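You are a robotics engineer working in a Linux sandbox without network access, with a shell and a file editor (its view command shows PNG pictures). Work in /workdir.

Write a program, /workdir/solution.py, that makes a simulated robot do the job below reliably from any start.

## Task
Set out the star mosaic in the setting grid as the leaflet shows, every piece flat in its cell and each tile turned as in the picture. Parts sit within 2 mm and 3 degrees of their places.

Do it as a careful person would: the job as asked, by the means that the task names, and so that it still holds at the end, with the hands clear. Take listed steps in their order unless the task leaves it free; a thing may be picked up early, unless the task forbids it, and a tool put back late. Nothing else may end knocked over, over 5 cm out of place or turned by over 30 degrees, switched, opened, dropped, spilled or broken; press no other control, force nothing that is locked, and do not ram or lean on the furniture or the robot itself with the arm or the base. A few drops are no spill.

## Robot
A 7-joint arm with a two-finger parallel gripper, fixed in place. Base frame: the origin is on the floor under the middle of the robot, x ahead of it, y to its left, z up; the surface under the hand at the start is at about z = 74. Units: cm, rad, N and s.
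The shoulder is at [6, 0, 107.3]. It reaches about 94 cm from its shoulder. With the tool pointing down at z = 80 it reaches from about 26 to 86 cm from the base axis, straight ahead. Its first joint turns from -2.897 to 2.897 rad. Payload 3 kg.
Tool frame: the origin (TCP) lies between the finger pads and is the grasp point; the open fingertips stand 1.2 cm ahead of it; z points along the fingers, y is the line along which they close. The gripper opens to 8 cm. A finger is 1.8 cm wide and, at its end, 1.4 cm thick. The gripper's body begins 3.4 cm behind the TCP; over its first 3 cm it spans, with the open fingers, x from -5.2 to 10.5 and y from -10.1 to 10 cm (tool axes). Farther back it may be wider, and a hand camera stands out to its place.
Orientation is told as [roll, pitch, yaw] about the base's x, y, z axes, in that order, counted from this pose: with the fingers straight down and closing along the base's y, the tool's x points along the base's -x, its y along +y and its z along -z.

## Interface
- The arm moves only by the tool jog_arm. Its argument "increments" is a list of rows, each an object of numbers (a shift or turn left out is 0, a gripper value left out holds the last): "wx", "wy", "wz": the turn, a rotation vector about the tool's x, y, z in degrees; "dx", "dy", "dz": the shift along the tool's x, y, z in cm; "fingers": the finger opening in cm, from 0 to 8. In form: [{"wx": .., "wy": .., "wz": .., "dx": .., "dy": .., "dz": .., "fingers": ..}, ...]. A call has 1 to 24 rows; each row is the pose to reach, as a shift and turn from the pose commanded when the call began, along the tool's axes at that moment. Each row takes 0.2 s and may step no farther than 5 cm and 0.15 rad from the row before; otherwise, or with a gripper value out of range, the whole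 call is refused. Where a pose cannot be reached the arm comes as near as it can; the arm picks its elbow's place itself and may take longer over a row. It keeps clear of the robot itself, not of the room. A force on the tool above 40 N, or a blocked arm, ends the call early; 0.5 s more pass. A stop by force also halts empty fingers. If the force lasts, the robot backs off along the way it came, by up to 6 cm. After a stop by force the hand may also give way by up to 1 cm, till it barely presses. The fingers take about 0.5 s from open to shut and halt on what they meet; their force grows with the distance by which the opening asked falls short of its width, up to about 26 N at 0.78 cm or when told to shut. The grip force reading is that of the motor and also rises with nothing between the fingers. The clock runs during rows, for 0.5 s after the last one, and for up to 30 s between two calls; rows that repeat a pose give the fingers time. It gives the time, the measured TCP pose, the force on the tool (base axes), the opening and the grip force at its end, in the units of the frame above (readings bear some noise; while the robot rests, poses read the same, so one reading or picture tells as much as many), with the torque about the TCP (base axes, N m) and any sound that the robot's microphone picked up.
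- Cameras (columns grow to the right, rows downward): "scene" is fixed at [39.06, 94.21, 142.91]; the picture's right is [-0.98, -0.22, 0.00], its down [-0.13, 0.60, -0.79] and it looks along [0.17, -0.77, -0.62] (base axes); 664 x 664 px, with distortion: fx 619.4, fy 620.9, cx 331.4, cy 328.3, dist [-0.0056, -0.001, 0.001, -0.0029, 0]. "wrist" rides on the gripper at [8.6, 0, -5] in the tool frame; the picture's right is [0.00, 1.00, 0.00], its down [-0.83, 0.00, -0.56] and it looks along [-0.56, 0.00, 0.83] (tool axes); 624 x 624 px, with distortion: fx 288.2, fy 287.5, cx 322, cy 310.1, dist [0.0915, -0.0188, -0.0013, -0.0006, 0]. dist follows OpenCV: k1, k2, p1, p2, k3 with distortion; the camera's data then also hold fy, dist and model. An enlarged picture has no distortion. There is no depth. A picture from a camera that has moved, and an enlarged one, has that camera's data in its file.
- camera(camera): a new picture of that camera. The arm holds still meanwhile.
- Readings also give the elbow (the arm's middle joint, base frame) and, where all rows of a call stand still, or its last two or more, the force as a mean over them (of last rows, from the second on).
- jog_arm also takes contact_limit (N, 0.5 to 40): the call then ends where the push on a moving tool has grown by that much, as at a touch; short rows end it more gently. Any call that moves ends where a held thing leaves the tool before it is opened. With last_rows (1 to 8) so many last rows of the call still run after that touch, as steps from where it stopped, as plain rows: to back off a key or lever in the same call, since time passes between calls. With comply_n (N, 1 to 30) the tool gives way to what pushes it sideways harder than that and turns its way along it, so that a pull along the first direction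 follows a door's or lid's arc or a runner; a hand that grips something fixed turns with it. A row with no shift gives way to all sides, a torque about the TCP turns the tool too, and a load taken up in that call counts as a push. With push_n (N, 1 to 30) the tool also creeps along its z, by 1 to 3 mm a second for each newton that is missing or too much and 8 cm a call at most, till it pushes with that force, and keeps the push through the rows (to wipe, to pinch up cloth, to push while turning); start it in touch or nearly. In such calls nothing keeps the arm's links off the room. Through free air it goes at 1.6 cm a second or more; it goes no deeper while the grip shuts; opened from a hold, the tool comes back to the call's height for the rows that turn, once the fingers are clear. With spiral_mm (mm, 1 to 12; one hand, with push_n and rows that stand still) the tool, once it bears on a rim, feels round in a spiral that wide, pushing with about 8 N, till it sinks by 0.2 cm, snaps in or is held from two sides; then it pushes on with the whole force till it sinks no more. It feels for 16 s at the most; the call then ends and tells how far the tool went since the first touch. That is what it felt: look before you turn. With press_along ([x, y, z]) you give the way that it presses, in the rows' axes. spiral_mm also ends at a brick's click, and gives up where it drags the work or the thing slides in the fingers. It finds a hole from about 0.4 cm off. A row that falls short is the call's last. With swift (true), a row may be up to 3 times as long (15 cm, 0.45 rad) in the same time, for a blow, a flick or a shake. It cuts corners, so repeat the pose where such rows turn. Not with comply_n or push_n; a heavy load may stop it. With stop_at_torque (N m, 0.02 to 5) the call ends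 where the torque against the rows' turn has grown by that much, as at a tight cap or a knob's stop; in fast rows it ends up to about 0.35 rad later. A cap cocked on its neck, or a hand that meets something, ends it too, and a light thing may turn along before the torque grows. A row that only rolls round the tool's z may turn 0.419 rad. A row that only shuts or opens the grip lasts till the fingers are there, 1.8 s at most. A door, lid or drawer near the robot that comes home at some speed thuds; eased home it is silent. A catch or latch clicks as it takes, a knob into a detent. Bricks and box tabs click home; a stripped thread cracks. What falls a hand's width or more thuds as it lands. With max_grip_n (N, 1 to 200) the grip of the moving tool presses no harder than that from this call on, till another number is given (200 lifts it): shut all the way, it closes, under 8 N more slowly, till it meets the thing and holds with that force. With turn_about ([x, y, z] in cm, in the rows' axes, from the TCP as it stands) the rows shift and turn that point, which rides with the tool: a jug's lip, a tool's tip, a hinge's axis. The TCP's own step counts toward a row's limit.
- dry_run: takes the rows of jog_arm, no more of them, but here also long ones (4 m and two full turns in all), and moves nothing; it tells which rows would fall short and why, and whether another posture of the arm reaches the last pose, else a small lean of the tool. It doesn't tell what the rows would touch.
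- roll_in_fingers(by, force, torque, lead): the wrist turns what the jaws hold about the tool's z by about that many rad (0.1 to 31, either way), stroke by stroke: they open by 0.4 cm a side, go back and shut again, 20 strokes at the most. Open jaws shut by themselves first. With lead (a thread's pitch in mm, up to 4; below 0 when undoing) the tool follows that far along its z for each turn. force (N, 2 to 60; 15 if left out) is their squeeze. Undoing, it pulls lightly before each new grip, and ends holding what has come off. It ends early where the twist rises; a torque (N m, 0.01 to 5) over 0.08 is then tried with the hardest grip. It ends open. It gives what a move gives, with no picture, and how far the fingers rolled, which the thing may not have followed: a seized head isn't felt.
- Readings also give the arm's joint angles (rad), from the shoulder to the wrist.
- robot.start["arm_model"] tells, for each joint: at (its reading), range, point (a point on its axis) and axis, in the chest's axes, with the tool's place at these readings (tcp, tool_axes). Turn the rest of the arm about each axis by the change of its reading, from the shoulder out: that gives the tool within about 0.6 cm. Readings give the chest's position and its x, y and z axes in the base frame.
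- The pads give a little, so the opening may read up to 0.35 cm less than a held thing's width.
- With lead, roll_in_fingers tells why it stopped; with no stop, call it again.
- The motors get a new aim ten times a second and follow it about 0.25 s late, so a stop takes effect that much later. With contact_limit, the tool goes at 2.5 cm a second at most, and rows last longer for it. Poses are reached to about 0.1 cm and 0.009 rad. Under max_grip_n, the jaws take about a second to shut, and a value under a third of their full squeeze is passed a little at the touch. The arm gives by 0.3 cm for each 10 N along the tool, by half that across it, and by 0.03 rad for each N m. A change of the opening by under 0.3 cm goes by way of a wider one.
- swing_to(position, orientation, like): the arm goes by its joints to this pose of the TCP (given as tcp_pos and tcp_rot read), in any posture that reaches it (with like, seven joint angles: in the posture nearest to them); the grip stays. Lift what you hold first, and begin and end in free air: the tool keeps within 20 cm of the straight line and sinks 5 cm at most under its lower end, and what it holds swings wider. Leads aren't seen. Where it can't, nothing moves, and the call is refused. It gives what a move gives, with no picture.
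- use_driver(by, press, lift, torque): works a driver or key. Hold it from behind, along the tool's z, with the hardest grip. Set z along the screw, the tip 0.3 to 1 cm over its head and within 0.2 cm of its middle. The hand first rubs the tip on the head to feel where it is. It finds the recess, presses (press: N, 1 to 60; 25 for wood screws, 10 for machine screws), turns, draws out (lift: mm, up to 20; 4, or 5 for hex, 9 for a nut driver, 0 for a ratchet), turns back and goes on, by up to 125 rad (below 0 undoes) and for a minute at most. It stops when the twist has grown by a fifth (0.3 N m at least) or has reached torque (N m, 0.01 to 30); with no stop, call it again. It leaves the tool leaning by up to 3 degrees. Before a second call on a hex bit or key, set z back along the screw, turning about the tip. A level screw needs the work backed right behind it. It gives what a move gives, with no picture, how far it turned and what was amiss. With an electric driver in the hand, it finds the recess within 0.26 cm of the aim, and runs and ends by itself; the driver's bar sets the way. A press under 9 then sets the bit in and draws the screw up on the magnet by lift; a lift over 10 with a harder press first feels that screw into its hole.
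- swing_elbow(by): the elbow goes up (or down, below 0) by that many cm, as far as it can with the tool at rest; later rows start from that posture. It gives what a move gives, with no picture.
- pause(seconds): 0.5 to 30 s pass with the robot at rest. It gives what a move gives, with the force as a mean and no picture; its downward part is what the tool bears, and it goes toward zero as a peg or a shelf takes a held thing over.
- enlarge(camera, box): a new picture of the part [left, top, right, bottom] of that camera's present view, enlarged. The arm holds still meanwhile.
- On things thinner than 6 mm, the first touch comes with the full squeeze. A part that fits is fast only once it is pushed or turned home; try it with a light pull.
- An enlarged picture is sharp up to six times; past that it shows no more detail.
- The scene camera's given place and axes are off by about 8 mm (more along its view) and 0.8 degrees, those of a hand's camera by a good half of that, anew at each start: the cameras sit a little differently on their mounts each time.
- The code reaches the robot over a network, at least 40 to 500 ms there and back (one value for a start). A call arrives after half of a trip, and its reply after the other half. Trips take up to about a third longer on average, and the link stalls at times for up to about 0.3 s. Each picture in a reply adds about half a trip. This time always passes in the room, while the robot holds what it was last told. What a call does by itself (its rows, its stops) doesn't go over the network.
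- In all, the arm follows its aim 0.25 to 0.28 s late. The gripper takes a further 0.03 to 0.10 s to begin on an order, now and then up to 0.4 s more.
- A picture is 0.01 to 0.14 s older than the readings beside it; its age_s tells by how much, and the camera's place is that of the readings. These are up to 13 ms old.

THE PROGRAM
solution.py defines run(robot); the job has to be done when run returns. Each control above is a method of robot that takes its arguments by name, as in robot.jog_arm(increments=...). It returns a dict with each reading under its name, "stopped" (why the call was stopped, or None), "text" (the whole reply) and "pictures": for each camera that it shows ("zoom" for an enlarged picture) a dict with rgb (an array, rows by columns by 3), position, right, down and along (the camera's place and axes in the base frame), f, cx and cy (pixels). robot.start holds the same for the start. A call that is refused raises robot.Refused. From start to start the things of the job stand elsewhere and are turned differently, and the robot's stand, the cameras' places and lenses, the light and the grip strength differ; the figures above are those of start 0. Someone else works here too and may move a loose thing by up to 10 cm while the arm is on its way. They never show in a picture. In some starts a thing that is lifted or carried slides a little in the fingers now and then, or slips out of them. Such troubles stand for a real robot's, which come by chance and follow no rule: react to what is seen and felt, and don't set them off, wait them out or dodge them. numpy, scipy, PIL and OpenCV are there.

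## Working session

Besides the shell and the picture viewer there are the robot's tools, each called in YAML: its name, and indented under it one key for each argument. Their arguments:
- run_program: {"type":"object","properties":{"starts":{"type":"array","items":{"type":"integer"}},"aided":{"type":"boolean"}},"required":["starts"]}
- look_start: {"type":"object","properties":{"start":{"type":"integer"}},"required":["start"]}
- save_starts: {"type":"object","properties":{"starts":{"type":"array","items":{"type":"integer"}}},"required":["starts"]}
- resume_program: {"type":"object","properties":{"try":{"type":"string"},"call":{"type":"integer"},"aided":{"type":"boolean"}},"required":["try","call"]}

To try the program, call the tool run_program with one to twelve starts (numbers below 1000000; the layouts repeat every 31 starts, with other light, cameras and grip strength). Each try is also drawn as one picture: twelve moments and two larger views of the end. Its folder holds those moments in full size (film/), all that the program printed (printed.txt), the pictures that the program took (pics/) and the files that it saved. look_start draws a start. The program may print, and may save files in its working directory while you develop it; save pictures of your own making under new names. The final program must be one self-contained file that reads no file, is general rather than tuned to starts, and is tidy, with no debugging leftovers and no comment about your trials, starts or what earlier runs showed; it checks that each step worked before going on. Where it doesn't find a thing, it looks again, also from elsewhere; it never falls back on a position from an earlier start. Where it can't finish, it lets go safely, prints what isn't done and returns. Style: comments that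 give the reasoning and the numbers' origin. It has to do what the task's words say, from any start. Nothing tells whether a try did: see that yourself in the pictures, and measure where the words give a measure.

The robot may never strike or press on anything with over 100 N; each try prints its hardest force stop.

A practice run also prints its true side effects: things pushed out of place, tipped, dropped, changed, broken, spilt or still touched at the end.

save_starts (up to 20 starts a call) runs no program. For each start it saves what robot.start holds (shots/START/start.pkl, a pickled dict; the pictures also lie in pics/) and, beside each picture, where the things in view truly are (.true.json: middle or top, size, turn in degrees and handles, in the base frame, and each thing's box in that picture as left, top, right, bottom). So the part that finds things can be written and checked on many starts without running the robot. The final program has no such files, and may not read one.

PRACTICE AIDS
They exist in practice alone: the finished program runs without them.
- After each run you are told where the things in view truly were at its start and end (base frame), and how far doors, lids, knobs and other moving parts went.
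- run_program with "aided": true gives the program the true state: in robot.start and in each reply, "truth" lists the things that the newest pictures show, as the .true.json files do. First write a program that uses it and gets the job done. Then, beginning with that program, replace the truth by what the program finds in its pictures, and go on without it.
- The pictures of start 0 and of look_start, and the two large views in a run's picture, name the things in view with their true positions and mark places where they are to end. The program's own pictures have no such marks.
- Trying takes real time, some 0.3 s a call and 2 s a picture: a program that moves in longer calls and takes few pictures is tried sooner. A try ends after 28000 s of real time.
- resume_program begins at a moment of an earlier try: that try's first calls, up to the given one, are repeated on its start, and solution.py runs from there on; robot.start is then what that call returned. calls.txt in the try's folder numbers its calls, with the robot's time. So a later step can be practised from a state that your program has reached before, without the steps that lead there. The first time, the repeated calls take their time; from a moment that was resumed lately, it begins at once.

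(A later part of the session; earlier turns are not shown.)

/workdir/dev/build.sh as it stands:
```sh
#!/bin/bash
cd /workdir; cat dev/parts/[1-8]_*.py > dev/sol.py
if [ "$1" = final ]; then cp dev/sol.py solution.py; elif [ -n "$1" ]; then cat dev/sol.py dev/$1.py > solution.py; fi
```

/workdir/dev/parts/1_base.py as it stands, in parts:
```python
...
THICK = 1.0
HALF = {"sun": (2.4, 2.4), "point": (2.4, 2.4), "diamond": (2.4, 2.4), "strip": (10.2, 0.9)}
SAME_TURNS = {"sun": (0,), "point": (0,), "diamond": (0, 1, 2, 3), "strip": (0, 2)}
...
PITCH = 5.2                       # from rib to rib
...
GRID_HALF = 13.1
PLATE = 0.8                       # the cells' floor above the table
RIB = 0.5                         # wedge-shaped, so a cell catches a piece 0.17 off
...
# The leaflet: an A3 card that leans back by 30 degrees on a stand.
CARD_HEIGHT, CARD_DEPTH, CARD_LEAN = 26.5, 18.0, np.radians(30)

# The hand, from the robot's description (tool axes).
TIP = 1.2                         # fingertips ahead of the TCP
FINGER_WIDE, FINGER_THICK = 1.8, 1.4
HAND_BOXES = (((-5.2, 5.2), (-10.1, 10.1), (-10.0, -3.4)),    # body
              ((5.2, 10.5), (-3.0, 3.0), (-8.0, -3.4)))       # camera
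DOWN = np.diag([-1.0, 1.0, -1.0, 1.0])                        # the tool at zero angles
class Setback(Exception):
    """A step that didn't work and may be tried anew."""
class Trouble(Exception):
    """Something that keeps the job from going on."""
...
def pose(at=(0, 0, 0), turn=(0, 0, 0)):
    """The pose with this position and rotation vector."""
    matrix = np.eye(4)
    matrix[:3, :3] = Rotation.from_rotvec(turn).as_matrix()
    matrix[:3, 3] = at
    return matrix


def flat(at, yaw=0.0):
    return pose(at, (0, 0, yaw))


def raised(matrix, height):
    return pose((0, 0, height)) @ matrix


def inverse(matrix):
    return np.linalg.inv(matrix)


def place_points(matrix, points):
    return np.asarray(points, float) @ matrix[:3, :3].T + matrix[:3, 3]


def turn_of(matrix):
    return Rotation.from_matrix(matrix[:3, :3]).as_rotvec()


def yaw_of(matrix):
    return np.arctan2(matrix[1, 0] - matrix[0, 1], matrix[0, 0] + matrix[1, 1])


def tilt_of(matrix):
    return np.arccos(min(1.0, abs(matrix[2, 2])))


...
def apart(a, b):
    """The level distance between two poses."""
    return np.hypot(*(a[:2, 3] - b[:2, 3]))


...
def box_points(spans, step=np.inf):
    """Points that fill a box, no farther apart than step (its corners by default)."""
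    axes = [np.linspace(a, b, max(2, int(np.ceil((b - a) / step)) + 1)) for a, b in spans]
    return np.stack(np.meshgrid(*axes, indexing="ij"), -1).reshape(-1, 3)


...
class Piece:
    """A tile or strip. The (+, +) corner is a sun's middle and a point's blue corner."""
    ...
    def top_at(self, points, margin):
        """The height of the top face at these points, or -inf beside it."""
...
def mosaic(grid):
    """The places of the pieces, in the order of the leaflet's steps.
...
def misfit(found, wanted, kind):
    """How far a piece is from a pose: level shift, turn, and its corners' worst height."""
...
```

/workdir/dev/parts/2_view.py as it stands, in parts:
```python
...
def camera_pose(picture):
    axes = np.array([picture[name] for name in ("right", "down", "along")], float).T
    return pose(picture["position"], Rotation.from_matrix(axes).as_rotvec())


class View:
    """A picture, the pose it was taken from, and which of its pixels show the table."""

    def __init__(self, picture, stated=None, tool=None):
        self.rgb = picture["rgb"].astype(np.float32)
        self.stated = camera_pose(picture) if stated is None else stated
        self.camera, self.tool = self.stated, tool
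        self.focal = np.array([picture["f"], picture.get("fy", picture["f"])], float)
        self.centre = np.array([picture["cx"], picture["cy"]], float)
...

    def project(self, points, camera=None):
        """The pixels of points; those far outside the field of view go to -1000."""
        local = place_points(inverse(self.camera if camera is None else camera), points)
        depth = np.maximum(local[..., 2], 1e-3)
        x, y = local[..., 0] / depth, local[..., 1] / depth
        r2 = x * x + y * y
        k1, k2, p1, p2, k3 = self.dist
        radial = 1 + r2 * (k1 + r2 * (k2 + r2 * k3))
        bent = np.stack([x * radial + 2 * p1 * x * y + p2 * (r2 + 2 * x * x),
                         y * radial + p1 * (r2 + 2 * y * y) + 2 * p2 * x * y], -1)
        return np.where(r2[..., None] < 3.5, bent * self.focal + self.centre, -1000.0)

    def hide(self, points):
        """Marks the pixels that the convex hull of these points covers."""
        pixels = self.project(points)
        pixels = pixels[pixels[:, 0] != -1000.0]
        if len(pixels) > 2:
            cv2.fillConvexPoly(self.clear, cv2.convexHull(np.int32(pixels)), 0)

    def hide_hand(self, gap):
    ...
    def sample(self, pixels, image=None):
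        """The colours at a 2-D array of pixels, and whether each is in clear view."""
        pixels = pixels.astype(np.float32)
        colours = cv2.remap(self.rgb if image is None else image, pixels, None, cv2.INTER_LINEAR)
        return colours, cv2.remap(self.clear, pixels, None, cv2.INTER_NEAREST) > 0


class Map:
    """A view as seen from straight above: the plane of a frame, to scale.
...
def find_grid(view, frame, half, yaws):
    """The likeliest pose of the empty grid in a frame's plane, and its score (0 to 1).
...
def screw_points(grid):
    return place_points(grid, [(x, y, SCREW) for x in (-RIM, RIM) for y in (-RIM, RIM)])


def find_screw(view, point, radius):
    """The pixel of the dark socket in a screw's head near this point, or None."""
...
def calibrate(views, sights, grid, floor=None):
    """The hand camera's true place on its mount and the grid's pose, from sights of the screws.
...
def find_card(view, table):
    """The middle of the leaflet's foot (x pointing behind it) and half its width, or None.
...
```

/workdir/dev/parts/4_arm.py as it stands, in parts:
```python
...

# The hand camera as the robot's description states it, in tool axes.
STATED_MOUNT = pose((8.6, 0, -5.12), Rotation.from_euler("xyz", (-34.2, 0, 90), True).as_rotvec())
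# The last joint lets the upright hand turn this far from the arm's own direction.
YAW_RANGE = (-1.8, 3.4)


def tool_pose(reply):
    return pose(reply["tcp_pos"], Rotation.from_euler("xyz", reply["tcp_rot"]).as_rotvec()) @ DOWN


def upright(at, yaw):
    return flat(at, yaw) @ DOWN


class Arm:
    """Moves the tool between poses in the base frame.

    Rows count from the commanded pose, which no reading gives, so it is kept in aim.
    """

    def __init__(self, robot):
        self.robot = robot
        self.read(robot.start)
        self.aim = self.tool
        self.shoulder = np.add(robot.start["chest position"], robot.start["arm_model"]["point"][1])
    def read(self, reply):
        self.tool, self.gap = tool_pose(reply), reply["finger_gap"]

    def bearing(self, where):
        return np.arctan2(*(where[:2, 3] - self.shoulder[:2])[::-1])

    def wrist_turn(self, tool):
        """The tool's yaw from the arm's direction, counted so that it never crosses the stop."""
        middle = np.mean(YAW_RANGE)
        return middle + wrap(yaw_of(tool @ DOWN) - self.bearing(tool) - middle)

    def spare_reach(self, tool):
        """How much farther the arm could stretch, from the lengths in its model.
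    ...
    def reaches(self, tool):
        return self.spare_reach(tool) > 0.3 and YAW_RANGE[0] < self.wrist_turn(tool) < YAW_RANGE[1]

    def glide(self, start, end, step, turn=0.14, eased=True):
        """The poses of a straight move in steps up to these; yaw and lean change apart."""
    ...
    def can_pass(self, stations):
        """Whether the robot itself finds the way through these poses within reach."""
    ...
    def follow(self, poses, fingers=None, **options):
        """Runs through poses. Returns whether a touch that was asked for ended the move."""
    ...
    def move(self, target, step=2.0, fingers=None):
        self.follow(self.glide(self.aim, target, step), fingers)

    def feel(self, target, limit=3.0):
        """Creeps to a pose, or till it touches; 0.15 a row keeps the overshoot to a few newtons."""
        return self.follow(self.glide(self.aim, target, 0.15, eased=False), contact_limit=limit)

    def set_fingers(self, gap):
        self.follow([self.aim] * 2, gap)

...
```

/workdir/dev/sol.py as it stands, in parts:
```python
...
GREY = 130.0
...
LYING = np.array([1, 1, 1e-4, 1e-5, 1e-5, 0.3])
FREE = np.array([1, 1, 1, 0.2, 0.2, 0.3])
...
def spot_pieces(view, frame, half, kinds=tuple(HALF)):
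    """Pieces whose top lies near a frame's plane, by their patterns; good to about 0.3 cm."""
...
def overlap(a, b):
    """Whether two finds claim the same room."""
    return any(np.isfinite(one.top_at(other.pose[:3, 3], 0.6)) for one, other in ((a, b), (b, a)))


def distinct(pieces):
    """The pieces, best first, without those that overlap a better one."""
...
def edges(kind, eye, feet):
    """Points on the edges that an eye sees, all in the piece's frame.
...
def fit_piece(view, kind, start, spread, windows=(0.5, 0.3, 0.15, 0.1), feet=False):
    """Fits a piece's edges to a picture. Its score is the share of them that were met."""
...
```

```bash
cd /workdir; cat > dev/parts/5_bench.py <<'E'
# ---------------------------------------------------------------- what is known of the table

BODY = np.vstack([box_points(box, 2.0) for box in HAND_BOXES])


def fingertips(gap):
    tip = box_points(((-FINGER_WIDE / 2, FINGER_WIDE / 2), (gap / 2, gap / 2 + FINGER_THICK), (TIP, TIP)), 0.5)
    return np.unique(np.vstack([tip, tip * (1, -1, 1)]), axis=0)


def slid_to(where, eye, height):
    """A pose moved along an eye's line of sight to another height."""
    sight = where[:3, 3] - eye[:3, 3]
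    return pose(sight * (height - where[2, 3]) / sight[2]) @ where


class Bench:
    """The grid, the leaflet, the loose pieces and those already set."""

    def __init__(self, grid, card, card_half):
        self.grid, self.card, self.card_half = grid, card, card_half
        self.table = grid[2, 3] - PLATE
        self.loose, self.seated = [], {}

    def card_points(self):
        slope = box_points(((0, 0), (-self.card_half, self.card_half), (0, CARD_HEIGHT)), 2.0)
        slope[:, 0] = slope[:, 2] * np.tan(CARD_LEAN)
        return place_points(self.card, slope)

    def over_grid(self, points, margin):
        return np.abs(place_points(inverse(self.grid), points)[..., :2]).max(-1) < GRID_HALF + margin

    def surface(self, points, margin, skip=None):
        """The height of whatever lies under these points, or within margin of them."""
        height = np.where(self.over_grid(points, margin), self.grid[2, 3] + RIB, self.table)
        for piece in [*self.loose, *self.seated.values()]:
            if piece is not skip:
                height = np.maximum(height, piece.top_at(points, margin))
        behind, along, _ = np.moveaxis(place_points(inverse(self.card), points), -1, 0)
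        card = np.clip(behind / np.tan(CARD_LEAN), 0, CARD_HEIGHT) * (abs(along) < self.card_half + 1.2)
        return np.maximum(height, self.table + np.maximum(card, BOX_HEIGHT * (behind > BOX_DEPTH)))

    def room(self, tools, points, margin, skip=None):
        """How high points of the tool stay above everything, at each of these poses."""
        world = np.array([place_points(tool, points) for tool in tools])
        return np.min(world[..., 2] - self.surface(world, margin, skip), -1)

    def measure(self, view, rough):
        """The exact pose of a find. A piece lies flat on the table unless something props it."""
        kind, level = rough.kind, flat(rough.pose[:3, 3], yaw_of(rough.pose))
        lying = Piece(kind, slid_to(level, view.camera, self.table + THICK))
        if not self.over_grid(lying.points(2.0), -0.5).any():
            lying = fit_piece(view, kind, lying.pose, LYING, feet=kind == "strip")
            if lying.score > 0.75:
                return lying
        starts = [rough.pose] + [slid_to(level, view.camera, self.table + height)
                                 for height in (1.5, 2.0, 2.4, 2.8)]
        fits = [fit_piece(view, kind, start, FREE, feet=kind == "strip") for start in starts]
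        propped = [fit for fit in fits if fit.score > max(0.6, lying.score + 0.15)
                   and tilt_of(fit.pose) < 0.5 and self.table + 1.25 < fit.pose[2, 3] < self.table + 3.5
                   and fit.points()[:, 2].min() > self.table - 0.3]
        return max(propped, key=lambda fit: fit.score, default=lying)

    def scan(self, view, centre, half, on_grid=False):
        """Brings the loose pieces round a point up to date with a view."""
        frame = flat((*centre[:2], self.table + THICK), yaw_of(self.grid))

        def well_seen(piece):
            top = piece.points(1.2)
            top = top[top[:, 2] >= np.median(top[:, 2])]
            sight = view.camera[:3, 3] - piece.pose[:3, 3]
            return (np.all(np.abs((inverse(frame) @ piece.pose)[:2, 3]) < np.subtract(half, 2))
                    and sight[2] > 0.4 * np.linalg.norm(sight)
                    and view.sample(view.project(top)[None])[1].mean() > 0.85)

        def counts(piece):
            return well_seen(piece) and (on_grid or not self.over_grid(piece.pose[:3, 3], 0))

        finds = spot_pieces(view, frame, half)
        if on_grid:
            finds += [piece for piece in spot_pieces(view, raised(self.grid, RIB + THICK), GRID_HALF + 6)]
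        # Glare may hide a known piece's colours, but hardly its edges.
        known = [piece for piece in self.loose if counts(piece)]
        finds += [piece for piece in known if not any(overlap(piece, find) for find in finds)]
        fits = [self.measure(view, find) for find in finds if counts(find) and not self.is_seated(find, 0.6)]
        fits = distinct([fit for fit in fits if fit.score > 0.5 and not self.is_seated(fit, 0.4)])
        for fit in fits:
            fit.failures = max([old.failures for old in self.loose
                                if old.kind == fit.kind and overlap(old, fit)], default=0)
        self.loose = fits + [old for old in self.loose
                             if old not in known and not any(overlap(old, fit) for fit in fits)]
        return fits

    def is_seated(self, piece, within):
        for other in self.seated.values():
            shift, turn, _ = misfit(piece.pose, other.pose, piece.kind)
            if other.kind == piece.kind and shift < within and turn < 0.15:
                return True
        return False
E
cat > dev/parts/6_plan.py <<'E'
# ---------------------------------------------------------------- choosing grasps

# A piece goes from the tool pose grasp, fingers open to gap, to the pose goal.
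Plan = namedtuple("Plan", "piece grasp gap goal")

HOVER = 5.5   # from this high a whole strip and a tile's neighbours are in view
PINCH = 0.38  # the grip's depth for setting: less than the 0.5 by which pieces top the ribs


def width_of(piece):
    return 2 * HALF[piece.kind][1]


def grasp_pose(piece, quarter, offset, depth, lean=0.0):
    """The tool across a piece, its fingertips' lowest edge depth below the top.

    The hand camera is on the side of negative offsets; a positive lean lifts it.
    """
    tip = (offset, 0, FINGER_WIDE / 2 * abs(np.sin(lean)) - depth)
    return piece.pose @ flat((0, 0, 0), quarter * np.pi / 2) @ pose(tip, (0, lean, 0)) @ DOWN @ pose((0, 0, -TIP))


def tool_at_goal(plan):
    return plan.goal @ inverse(plan.piece.pose) @ plan.grasp


class Planner:
    """Finds grasps that the arm reaches and that leave room for fingers and hand."""

    def __init__(self, arm, bench):
        self.arm, self.bench = arm, bench

    def hand_cost(self, tool, skip=None):
        """None where the hand can't be; more than 0 where its body comes near something."""
        room = self.bench.room([tool], BODY, 0.3, skip)[0]
        return None if room < 0 or not self.arm.reaches(tool) else max(0.0, 2 - room)

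    def opening(self, piece, grasp):
        """The roomiest opening with which the fingers get down beside a piece, and its cost."""
        for play, margin, cost in ((1.2, 0.3, 0), (0.8, 0.15, 2), (0.5, 0.05, 6)):
            gap = width_of(piece) + play
            if self.bench.room([grasp], fingertips(gap), margin, piece)[0] > 0.04:
                return gap, cost
        return None, None

    def grasps(self, piece, offsets, depths, leans):
        """All workable grasps of these kinds, as (cost, grasp, gap)."""
        quarters = (0, 2) if piece.kind == "strip" else range(4)
        for quarter, offset, depth, lean in itertools.product(quarters, offsets, depths, leans):
            grasp = grasp_pose(piece, quarter, offset, depth, lean)
            cost = self.hand_cost(grasp)
            if cost is not None and self.arm.reaches(raised(grasp, HOVER)):
                gap, tight = self.opening(piece, grasp)
                if gap:
                    # After each failure another side of the piece is favoured.
                    cost += tight + piece.failures * (3 + 2 * ((quarter + piece.failures) % 2))
                    yield cost, grasp, gap, (offset, depth, lean)

    def way_cost(self, start, end):
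        return 0.03 * apart(start, end) + 0.5 * abs(self.arm.wrist_turn(start) - self.arm.wrist_turn(end))

    def direct(self, pieces, slot):
        """The best plan that takes one of these pieces straight to a slot, or None."""
        plans = []
        for piece in pieces:
            # Gripped 1 cm off its middle, a strip has both ends in the camera's view.
            offsets = (-1.0,) if piece.kind == "strip" else (0.0,)
            for cost, grasp, gap, _ in self.grasps(piece, offsets, (PINCH,), (0.0,)):
                for turn in SAME_TURNS[slot.kind]:
                    plan = Plan(piece, grasp, gap, slot.pose @ flat((0, 0, 0), turn * np.pi / 2))
                    tool = tool_at_goal(plan)
                    near = self.hand_cost(tool, piece)
                    if near is not None:
                        # With no neighbour under the fingers the piece goes right down.
                        held_up = self.bench.room([tool], fingertips(width_of(piece)), 0, piece)[0] < 0
                        plans.append((cost + near + 1.5 * held_up + self.way_cost(grasp, tool)
                                      + 2 * self.way_cost(self.arm.aim, grasp), plan))
        return min(plans, key=lambda entry: entry[0], default=(0, None))[1]

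    def free_spots(self, piece, yaw):
        """Poses on the bare table where a piece has finger room all round."""
        bench = self.bench
        a, b = HALF[piece.kind]
        patch = place_points(flat((0, 0, 0), yaw), box_points(((-a, a), (-b, b), (0, 0)), 2.0))
        covered = bench.surface(bench.spots[:, None] + patch, 2.6, piece) > bench.table
        return [flat(spot, yaw) for spot in bench.spots[~covered.any(1)]]

    def relay(self, pieces):
        """The best plan that takes one of these pieces to a handier spot, or None."""
        grasps = []
        for piece in pieces:
            reach = HALF[piece.kind][0] - 1.0
            offsets = np.linspace(-reach, reach, 9 if piece.kind == "strip" else 5)
            leans = (0.0, -0.12, -0.24, 0.15, 0.3, 0.4, 0.5, 0.6)
            for cost, grasp, gap, (offset, depth, lean) in self.grasps(piece, offsets, (0.8, 0.4), leans):
                cost += (2 * abs(offset) / reach + 6 * abs(lean) - 10 * depth
                         + 2 * self.way_cost(self.arm.aim, grasp))
                grasps.append((cost, piece, grasp, gap))
        for _, piece, grasp, gap in sorted(grasps, key=lambda entry: entry[0])[:12]:
            if self.arm.can_pass([raised(grasp, HOVER), grasp]):
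                for goal in self.goals(piece, grasp):
                    plan = Plan(piece, grasp, gap, goal)
                    tool = tool_at_goal(plan)
                    if self.arm.can_pass([raised(grasp, HOVER), grasp, raised(tool, 3), tool]):
                        return plan
        return None

    def goals(self, piece, grasp):
        """The best few spots to put down a piece that is held like this."""
        held, goals = inverse(piece.pose) @ grasp, []
        for turn in (0.0, -0.4, 0.4, -0.8, 0.8, -1.57, 1.57):
            for goal in self.free_spots(piece, yaw_of(piece.pose) + turn):
                tool = goal @ held
                spare = self.arm.spare_reach(upright(raised(goal, 1)[:3, 3], 0))
                if spare > 2 and self.arm.reaches(tool) and apart(goal, piece.pose) > 3:
                    # A hand that leans outwards straightens the wrist as the arm draws in.
                    goals.append((self.way_cost(grasp, tool) + abs(turn) + 0.3 * tilt_of(tool) * spare, goal))
        ranked = (goal for _, goal in sorted(goals, key=lambda entry: entry[0])
                  if self.hand_cost(goal @ held, piece) is not None)
        return itertools.islice(ranked, 0, 12, 4)

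    def route(self, end, points, step):
        """Poses to end that keep points of the tool clear, drawing back or up if need be."""
        start, routes = self.arm.aim, []
        needed = min(0.8, *self.bench.room([start, end], points, 0.5)) - 0.05
        for back, up in ((0, 0), (0, 1.2), (3, 0), (7, 0), (7, 2), (12, 2), (12, 6), (18, 12)):
            shift = pose(-back * self.bench.grid[:3, 0] + (0, 0, up))
            stations = [start, shift @ start, shift @ end, end] if back or up else [start, end]
            poses = [p for a, b in zip(stations, stations[1:]) for p in self.arm.glide(a, b, step)]
            room = self.bench.room(poses, points, 0.5).min()
            if room >= needed:
                return poses
            routes.append((room, poses))
        return max(routes, key=lambda entry: entry[0])[1]
E
cat > dev/parts/7_job.py <<'E'
# ---------------------------------------------------------------- the job

# Viewpoints in the grid's frame: x, y, height and yaw of the upright tool.
OVERVIEWS = ((-1, 0, 29, 0), (-13, 30, 29, 0), (-13, -30, 29, 0))
SCREW_VIEWS = ((-7, 3, 15, 0), (-3, 5, 18, -1.4), (3, -4, 19, 1.57), (2, -3, 18, 2.9))
SEARCH_VIEWS = ((-4, 36, 22, 1.2), (-22, 22, 22, 0.5), (-24, 0, 22, 0), (-22, -22, 22, -0.5),
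                (-4, -36, 22, -1.2), (0, -20, 24, 2.4), (0, 22, 24, 3.0))


class Job:
    def __init__(self, robot):
        self.robot, self.arm = robot, Arm(robot)
        self.mount, self.balance = np.eye(4), np.ones(3)
        self.bench = self.planner = None
        self.slots, self.touch_height = [], None
        self.carried, self.held = None, None   # the piece in the fingers and its pose in the tool

    # ---- looking

    def look(self):
        picture = self.robot.camera(camera="wrist")["pictures"]["wrist"]
        return self.prepare(View(picture, self.arm.gap))

    def prepare(self, view):
        """Applies what is known of the camera, and masks the hand and the leaflet."""
        view.correct(self.mount, self.balance)
        if self.bench:
            view.hide(self.bench.card_points())
        return view

    def look_from(self, frame, viewpoint):
        target = frame @ upright(viewpoint[:3], viewpoint[3])
        if self.bench:
            self.travel(target, fingers=8)
        else:
            self.arm.move(target, 4.5, 8)
        self.arm.set_fingers(8)   # the arm settles meanwhile
        return self.look()

    # ---- getting ready

    def locate_grid(self):
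        """The grid's rough pose, its x pointing away from the robot."""
        floor = TABLE + PLATE
        pictures = self.robot.start["pictures"]
        views = [View(pictures["scene"]), self.prepare(View(pictures["wrist"], self.arm.gap))]
        bearings = [0.0, 0.8, -0.8, 1.6, -1.6]
        while True:
            score, grid = max((find_grid(view, flat((35, 0, floor)), (65, 95), np.radians(np.arange(-44, 46, 2)))
                               for view in views), key=lambda entry: entry[0])
            if score > 0.35:
                off = yaw_of(grid) - self.arm.bearing(grid)
                return grid @ flat((0, 0, 0), -np.pi / 2 * np.round(off / (np.pi / 2)))
            if not bearings:
                raise Trouble("the setting grid was not found")
            views = [self.look_from(flat((0, 0, floor), bearings.pop(0)), (55, 0, 32, 0)),
                     View(self.robot.camera(camera="scene")["pictures"]["scene"])]

    def sight_screws(self, views, grids, radius):
        return [(v, s, pixel) for v, (view, grid) in enumerate(zip(views, grids))
                for s, point in enumerate(screw_points(grid))
                if (pixel := find_screw(view, point, radius)) is not None]

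    def set_up(self):
        """Calibrates the hand camera, feels the grid's height and finds the leaflet."""
        def refind(view, heights, span):
            return max((find_grid(view, raised(grid, height), 20, np.radians(np.arange(-span, span + 0.1)))
                        for height in heights), key=lambda entry: entry[0])[1]

        grid = self.locate_grid()
        grid = refind(self.look_from(grid, (-6, 0, 26, 0)), np.arange(-3.6, 4, 0.6), 4)
        views = [self.look_from(grid, viewpoint) for viewpoint in (*OVERVIEWS, *SCREW_VIEWS)]
        # Till the mount is known, each view shows the grid a little elsewhere.
        grids = [raised(refind(view, np.arange(-1.2, 1.3, 0.6), 2), -0.3) for view in views]
        self.mount, grid, _ = calibrate(views, self.sight_screws(views, grids, 0.7), grid)
        self.balance = GREY / np.median(Map(views[0], grid, 2 * PITCH, 2).rgb, (0, 1))

        heights = []
        for cell, above in (((-PITCH / 2, PITCH / 2), 2.5), ((PITCH / 2, -PITCH / 2), 0.9)):
            tool = grid @ upright((*cell, TIP), 0)
            self.arm.move(raised(tool, 5), 4.0, 0)
            heights.append(self.touch(tool, above, 2.5))
            if heights[-1] is None:
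                raise Trouble("the grid was not felt where it was seen")
            grid = raised(grid, heights[-1] - tool[2, 3])
        self.arm.move(raised(self.arm.aim, 5))

        sights = self.sight_screws([self.prepare(view) for view in views], [grid] * len(views), 0.35)
        floor = np.mean(heights) - TIP
        self.mount, grid, errors = calibrate(views, sights, grid, floor)
        if np.sum(errors < 0.7) < 10:
            raise Trouble("the hand camera could not be calibrated on the grid's screws")
        views = [self.prepare(view) for view in views]
        self.bench = Bench(grid, *self.locate_card(grid, views))
        self.planner, self.slots = Planner(self.arm, self.bench), mosaic(grid)
        for view in views[:len(OVERVIEWS)]:
            self.bench.scan(self.prepare(view), view.tool[:3, 3] + 7 * grid[:3, 0], (30, 32))
        self.bench.mark_spots()

    def locate_card(self, grid, views):
        table = raised(grid, 0.2 - PLATE)
        more = (self.look_from(grid, viewpoint) for viewpoint in ((3, 2, 32, 0), (0, 0, 27, 3.0), (-6, -2, 22, 0)))
        for view in itertools.chain(views[:1], more):
            card = find_card(view, table)
            if card:
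                return raised(card[0], -0.2), card[1]
        raise Trouble("the leaflet was not found")

    def survey(self, kind):
        """Looks over the table, and the grid too, till a piece of this kind turns up."""
        for viewpoint in ((-5, 0, 14, 0), *OVERVIEWS[1:], *SEARCH_VIEWS):
            view = self.look_from(self.bench.grid, viewpoint)
            self.bench.scan(view, view.tool[:3, 3], 32, on_grid=viewpoint[2] < 20)
            if any(piece.kind == kind for piece in self.bench.loose):
                return
        raise Trouble(f"no loose {kind} was found")

    # ---- moving

    def travel(self, target, fingers=None):
        points, step = np.vstack([BODY, fingertips(self.arm.gap), fingertips(fingers or 0)]), 4.5
        if self.carried:
            points, step = np.vstack([points, Piece(self.carried.kind, self.held).points(2.0)]), 2.5
        self.arm.follow(self.planner.route(target, points, step), fingers)

    def touch(self, tool, above, below):
        """The TCP's height where the shut fingertips meet something near a pose, or None."""
        self.arm.move(raised(tool, above), fingers=0)
        touched = self.arm.feel(raised(tool, -below))
        return self.arm.tool[2, 3] if touched else None

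    def pick(self, plan):
        arm, piece = self.arm, plan.piece
        arm.move(raised(plan.grasp, 1.5), fingers=plan.gap)
        target = plan.grasp
        for _ in range(3):
            if arm.feel(target, 4.0) and arm.tool[2, 3] > plan.grasp[2, 3] + 0.15:
                raise Setback("a finger met something beside the piece")
            error = arm.tool[:3, 3] - plan.grasp[:3, 3]
            if abs(error[2]) < 0.09 and np.hypot(*error[:2]) < 0.25:
                break
            target = pose(-error) @ arm.aim
        arm.set_fingers(0)
        if abs(arm.gap - width_of(piece)) > 0.35:
            raise Setback("the fingers did not close on the piece")
        # The fingers centre the piece between them; along them it stays where it lay.
        error = (inverse(plan.grasp) @ arm.tool)[:3, 3] * (1, 0, 1)
        self.carried, self.held = piece, pose(-error) @ inverse(plan.grasp) @ piece.pose
        self.bench.loose.remove(piece)
        self.lift()

    def lift(self):
        """Raises the carried piece to just clear all others: what slips has not far to fall."""
        lowest = Piece(self.carried.kind, self.arm.aim @ self.held).points()[:, 2].min()
        self.arm.move(raised(self.arm.aim, max(self.bench.grid[2, 3] + THICK + 1.2 - lowest, 1.5)), 1.0)

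    def let_go(self, play):
        self.arm.set_fingers(width_of(self.carried) + play)
        piece, self.carried = Piece(self.carried.kind, self.arm.tool @ self.held), None
        return piece

    def measure_held(self):
        """Measures how the piece sits in the fingers now; returns where that puts it."""
        view, kind = self.look(), self.carried.kind
        start = view.tool @ self.held
        fits = [fit_piece(view, kind, start, FREE, feet=True)]
        if fits[0].score < 0.7:
            slips = (pose((shift, 0, drop), (0, turn, 0)) for shift in (0, -0.7, 0.7)
                     for drop in (0, 0.3) for turn in (0, -0.15, 0.15))
            fits += [fit_piece(view, kind, view.tool @ slip @ self.held, FREE, feet=True) for slip in slips]
        fit = max(fits, key=lambda fit: fit.score)
        if fit.score < 0.45:
            raise Setback("the piece is not in the fingers as expected")
        self.held = inverse(view.tool) @ fit.pose
        return fit

    def lower_into(self, goal):
        """Lowers the carried piece till it stands between the ribs of its cell."""
        arm, kind = self.arm, self.carried.kind
        self.travel(raised(goal, THICK + 1.2) @ inverse(self.held))
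        arm.follow([arm.aim])
        self.measure_held()
        lag = np.zeros(3)
        for _ in range(4):
            target = pose(-lag) @ goal @ inverse(self.held)
            if tilt_of(target) > 0.2:
                raise Setback("the piece has turned in the fingers")
            arm.move(raised(target, 1.6), 1.0)
            arm.feel(raised(target, -0.15))
            offset = inverse(goal) @ self.measure_held().pose
            worst = np.abs(offset[:2, 3]) + abs(yaw_of(offset)) * np.array(HALF[kind][::-1])
            if worst.max() < 0.15 and offset[2, 3] < RIB + 0.15:
                return
            lag = (arm.tool - arm.aim)[:3, 3] * (0.6, 0.6, 0)
            arm.move(raised(arm.aim, 1.0), 1.0)
        arm.feel(raised(target, -0.15))

    def press(self, slot):
        """Presses on the middle of a slot's piece. Returns how proud of its seat it stands."""
        tool = upright(raised(slot.pose, TIP)[:3, 3], yaw_of(self.arm.aim @ DOWN))
        self.arm.move(raised(self.arm.aim, max(0.2, tool[2, 3] + 1.4 - self.arm.aim[2, 3])))
        self.arm.set_fingers(0)
        height = self.touch(tool, 0.9, 0.4)
        return -np.inf if height is None else height - tool[2, 3]

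    def inspect(self, slot):
        """Whether a picture from close by shows the right piece in a slot."""
        self.arm.move(raised(self.arm.aim, slot.pose[2, 3] + HOVER - self.arm.aim[2, 3]), fingers=8)
        view = self.look()
        fit = fit_piece(view, slot.kind, slot.pose, LYING, (0.3, 0.15, 0.1))
        shift, turn, _ = misfit(fit.pose, slot.pose, slot.kind)
        return fit.score > 0.45 and shift < 0.25 and turn < np.radians(3)

    def put_down(self, goal):
        tool = goal @ inverse(self.held)
        self.travel(raised(tool, PLATE + THICK + 1.2))
        self.arm.move(raised(tool, 1.4), 1.0)
        self.arm.feel(raised(tool, -0.4))
        self.let_go(1.2)
        self.bench.loose.append(Piece(self.last.kind, goal))
        self.arm.move(raised(self.arm.aim, HOVER))

    # ---- the steps

    def choose(self, slot):
        """The next plan towards filling a slot, and whether it ends in the slot."""
        bench = self.bench
        in_way = [piece for piece in bench.loose
                  if np.isfinite(Piece(slot.kind, slot.pose).top_at(piece.points(1.0), 2.0)).any()
                  and bench.over_grid(piece.points(1.0), 0).any()]
        pieces = in_way or [piece for piece in bench.loose if piece.kind == slot.kind]
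        if not pieces:
            self.survey(slot.kind)
            return self.choose(slot)
        plan = len(in_way) < 2 and self.planner.direct([p for p in pieces if p.kind == slot.kind], slot)
        if plan:
            return plan, True
        plan = self.planner.relay(pieces)
        if not plan:
            raise Trouble(f"no {slot.kind} can be gripped")
        return plan, False

    def fill(self, slot):
        fresh = []
        for _ in range(16):
            plan, direct = self.choose(slot)
            try:
                hover = raised(plan.grasp, HOVER)
                if plan.piece not in fresh or self.planner.way_cost(self.arm.aim, hover) > 0.15:
                    self.travel(hover, fingers=8)
                    fresh = self.bench.scan(self.look(), plan.piece.pose[:3, 3], 16,
                                            self.bench.over_grid(plan.piece.points(), 0).any())
                    continue
                fresh, self.last = [], plan.piece
                self.pick(plan)
                if not direct:
                    self.put_down(plan.goal)
                    continue
                self.lower_into(plan.goal)
                self.let_go(0.6)
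                proud = self.press(slot)
                if not self.inspect(slot) or abs(proud) > 0.15:
                    raise Setback(f"the piece is not seated ({proud:+.2f})")
                self.bench.seated[slot.name] = Piece(slot.kind, slot.pose)
                return
            except Setback as setback:
                print(f"{slot.name}: {setback}")
                fresh = []
                plan.piece.failures += 1
                self.recover()
        raise Trouble(f"{slot.name} did not succeed")

    def recover(self):
        """Frees the hand after a setback and looks at what lies under it."""
        arm = self.arm
        if self.carried and arm.gap > width_of(self.carried) - 0.5:
            arm.feel(raised(arm.aim, -4))
            self.let_go(0.8)
        self.carried = None
        arm.move(raised(arm.aim, max(0.5, self.bench.table + 9 - arm.aim[2, 3])), 1.5)
        arm.set_fingers(8)
        self.bench.scan(self.look(), arm.aim[:3, 3], 18, self.bench.over_grid(arm.aim[:3, 3], 12))

    def work(self):
        self.set_up()
        for slot in self.slots:
            self.fill(slot)
        self.look_from(self.bench.grid, (-6, 0, 20, 0))


def run(robot):
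    job = Job(robot)
    try:
        job.work()
    except Trouble as trouble:
        print("Not done:", trouble)
E
python3 - <<'E'
p='/workdir/dev/parts/1_base.py'
s=open(p).read()
s=s.replace('''CARD_HEIGHT, CARD_DEPTH, CARD_LEAN = 26.5, 18.0, np.radians(30)
''','''CARD_HEIGHT, CARD_LEAN = 26.5, np.radians(30)
BOX_DEPTH, BOX_HEIGHT = 11.0, 7.0   # the stock boxes' room, behind the card's foot
TABLE = 74.0                        # as the robot's description gives it; felt exactly later
''')
open(p,'w').write(s)
p='/workdir/dev/parts/2_view.py'
s=open(p).read()
i=s.index('class View:');j=s.index('    def project(self')
s=s[:i]+'''# The hand camera as the robot's description states it, in tool axes.
STATED_MOUNT = pose((8.6, 0, -5.12), Rotation.from_euler("xyz", (-34.2, 0, 90), True).as_rotvec())


class View:
    """A picture, the pose it was taken from, and which of its pixels show the table."""

    def __init__(self, picture, gap=None):
        self.raw, self.gap, self.stated = picture["rgb"], gap, camera_pose(picture)
        self.tool = self.stated @ inverse(STATED_MOUNT)
        self.focal = np.array([picture["f"], picture.get("fy", picture["f"])], float)
        self.centre = np.array([picture["cx"], picture["cy"]], float)
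        self.dist = picture.get("dist", np.zeros(5))
        self.correct(np.eye(4), 1.0)

    def correct(self, mount, balance):
        """Applies the camera's error on its mount and a colour balance."""
        self.camera, self.rgb = self.stated @ mount, (self.raw * balance).astype(np.float32)
        self.clear = np.zeros(self.raw.shape[:2], np.uint8)
        self.clear[2:-2, 2:-2] = 1
        if self.gap is not None:
            self.hide_hand(self.gap)

'''+s[j:]
open(p,'w').write(s)
p='/workdir/dev/parts/4_arm.py'
s=open(p).read()
i=s.index('# The hand camera as');j=s.index('# The last joint')
s=s[:i]+s[j:]
open(p,'w').write(s)
p='/workdir/dev/parts/5_bench.py'
s=open(p).read()
s=s.replace('''    def over_grid(self''','''    def mark_spots(self):
        """Notes where pieces may be put down: the box round those found is surely table."""
        places = place_points(inverse(self.grid), [(0, 0, 0)] * 0 + [self.grid[:3, 3]] +
                              [piece.pose[:3, 3] for piece in self.loose if piece.score > 0.6])
        spans = (*zip(places.min(0)[:2], places.max(0)[:2]), (THICK - PLATE,) * 2)
        self.spots = place_points(self.grid, np.unique(box_points(spans, 1.5), axis=0))

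    def over_grid(self''',1).replace("[(0, 0, 0)] * 0 + ","")
open(p,'w').write(s)
E
for f in dev/parts/[4-7]*.py; do printf '\n\n' >> $f; done
cat > dev/dbg.py <<'E'
# ---- debug wrapper
import pickle, time, traceback
LOG=[]
class Spy:
    def __init__(s,r): s.r=r; s.start=r.start; s.Refused=r.Refused; s.t=0; s.truth=[]; s.n=0
    def __getattr__(s,name):
        f=getattr(s.r,name)
        def call(**k):
            r=f(**k); s.t=r.get('time',s.t)
            if r.get('truth') is not None and name=='camera': s.truth=r['truth']
            if name=='camera': s.n+=1
            LOG.append(('call',name,k,{a:b for a,b in r.items() if a!='pictures'}))
            return r
        return call
OUT=open('trace.txt','w')
def note(*a): print('%6.1f p%03d'%(SPY.t,SPY.n),*a,file=OUT,flush=True)
def d(P): return '[%.2f %.2f %.2f] yaw %.1f tilt %.1f,%.1f'%(*P[:3,3],np.degrees(yaw_of(P)),*np.degrees(P[2,:2]))
def wrapm(cls,name,before=None,after=None):
    f=getattr(cls,name)
    def g(self,*a,**k):
        if before: before(self,*a,**k)
        r=f(self,*a,**k)
        if after: after(self,r,*a,**k)
        return r
    setattr(cls,name,g)
wrapm(Job,'set_up',after=lambda j,r:(note('mount',j.mount[:3,3].round(3),turn_of(j.mount).round(4),'grid',d(j.bench.grid),'card',d(j.bench.card),round(j.bench.card_half,1),'loose',len(j.bench.loose)),LOG.append(('setup',j.mount,j.balance,j.bench.grid,j.bench.card,j.bench.card_half)),[note('   ',p.kind,'%.2f'%p.score,d(p.pose)) for p in j.bench.loose]))
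wrapm(Job,'fill',before=lambda j,s:note('=====',s.name))
wrapm(Job,'choose',after=lambda j,r,s:note('plan',r[1],r[0].piece.kind,'%.2f'%r[0].piece.score,d(r[0].piece.pose),'| grasp',d(r[0].grasp@DOWN),'gap %.1f'%r[0].gap,'' if r[1] else '| goal '+d(r[0].goal)))
wrapm(Job,'pick',after=lambda j,r,p:(note('picked gap',j.arm.gap,'held',d(DOWN@j.held)),LOG.append(('pick',SPY.n,p.piece.kind,p.piece.pose,j.held))))
wrapm(Job,'measure_held',after=lambda j,r:(note('held %.2f'%r.score,d(DOWN@j.held),'| in grid',d(inverse(j.bench.grid)@r.pose),'| lag',(j.arm.tool-j.arm.aim)[:3,3].round(2)),LOG.append(('held',SPY.n,r.kind,r.pose,j.arm.gap))))
wrapm(Job,'press',after=lambda j,r,s:note('proud %.3f'%r))
wrapm(Job,'touch',after=lambda j,r,*a:note('touch',r))
wrapm(Job,'inspect',after=lambda j,r,s:(note('inspect',r),LOG.append(('inspect',SPY.n,s.kind,s.pose))))
wrapm(Bench,'scan',after=lambda b,r,*a,**k:(note('scan',len(b.loose),' '.join('%s%.2f@%.0f,%.0f,%.1f'%(p.kind[:2],p.score,*p.pose[:3,3]) for p in r)),LOG.append(('scan',SPY.n,a[1:],[(p.kind,p.pose,p.score) for p in r]))))
wrapm(Job,'look',after=lambda j,r:LOG.append(('look',SPY.n,j.arm.gap)))
_print=print
_run=run
def run(robot):
    global SPY,print
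    SPY=Spy(robot)
    def print(*a,**k):
        _print(*a,**k)
        if 'file' not in k: note('PRINT',*a)
    t=time.process_time()
    try: _run(SPY)
    except Exception: _print(traceback.format_exc()[-1200:])
    pickle.dump(LOG,open('log.pkl','wb'))
    _print('robot time',SPY.t,'cpu %.0f'%(time.process_time()-t),'pics',SPY.n)
E
dev/build.sh dbg; python3 -c "import solution"; python3 --version
```

```text
Python 3.13.15
```

run_program:
  starts: [1]
  aided: true

```text
start 1: the program ran to its end; ended at 661 s after 400 calls; force stops 0; side effects: none; picture: runs/008_start1/film.png
truly, at the start (base frame, cm): sun mosaic tile middle [48.9, 39.6, 74.5], turned 16.0 degrees; point mosaic tile middle [50.5, -18.0, 74.5], turned 105.0 degrees; point mosaic tile middle [63.2, 31.4, 74.5], turned 99.0 degrees; diamond mosaic tile middle [84.7, 38.4, 74.5], turned -103.0 degrees; border strip middle [64.6, 52.1, 74.5], turned -11.0 degrees; sun mosaic tile middle [65.7, -8.6, 74.5], turned 14.0 degrees; point mosaic tile middle [62.2, 39.1, 74.5], turned 105.0 degrees; point mosaic tile middle [44.8, -0.2, 74.5], turned -179.0 degrees; diamond mosaic tile middle [55.7, 28.5, 74.5], turned 5.0 degrees; border strip middle [75.4, 45.4, 74.5], turned 4.0 degrees; sun mosaic tile middle [79.9, 28.3, 74.5], turned 86.0 degrees; point mosaic tile middle [82.5, -10.7, 74.5], turned 177.0 degrees; point mosaic tile middle [66.3, -18.6, 74.5], turned 83.0 degrees; diamond mosaic tile middle [73.1, -7.6, 74.5], turned -94.0 degrees; border strip middle [71.7, -24.5, 74.5], turned 2.0 degrees; sun mosaic tile middle [90.4, -16.6, 74.5], turned 68.0 degrees
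truly, at the end (base frame, cm): sun mosaic tile middle [48.9, 39.6, 74.5], turned 16.0 degrees; point mosaic tile middle [50.5, -18.0, 74.5], turned 105.0 degrees; point mosaic tile middle [63.2, 31.4, 74.5], turned 99.0 degrees; diamond mosaic tile middle [84.7, 38.4, 74.5], turned -103.0 degrees; border strip middle [64.6, 52.1, 74.5], turned -11.0 degrees; sun mosaic tile middle [70.8, 12.7, 75.3], turned 0.0 degrees; point mosaic tile middle [62.2, 39.1, 74.5], turned 105.0 degrees; point mosaic tile middle [44.8, -0.2, 74.5], turned -179.0 degrees; diamond mosaic tile middle [55.7, 28.5, 74.5], turned 5.0 degrees; border strip middle [75.4, 45.4, 74.5], turned 4.0 degrees; sun mosaic tile middle [65.6, 12.7, 75.3], turned 90.0 degrees; point mosaic tile middle [82.5, -10.7, 74.5], turned 177.0 degrees; point mosaic tile middle [66.3, -18.6, 74.5], turned 83.0 degrees; diamond mosaic tile middle [73.1, -7.6, 74.5], turned -94.0 degrees; border strip middle [71.7, -24.5, 74.5], turned 2.0 degrees; sun mosaic tile middle [90.4, -16.6, 74.5], turned 68.0 degrees
step 2, sun 1: stopped in row 8: the held thing left the tool; the commanded pose is now the measured one
step 2, sun 1: the piece is not seated (+0.31)
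step 2, sun 1: the piece is not seated (+0.29)
step 2, sun 1: the piece is not seated (+0.31)
step 2, sun 1: the piece is not seated (+0.30)
step 2, sun 1: the piece is not seated (+0.29)
step 2, sun 2: a finger met something beside the piece
Not done: step 2, sun 3 did not succeed
robot time 661.1 cpu 96 pics 104
```

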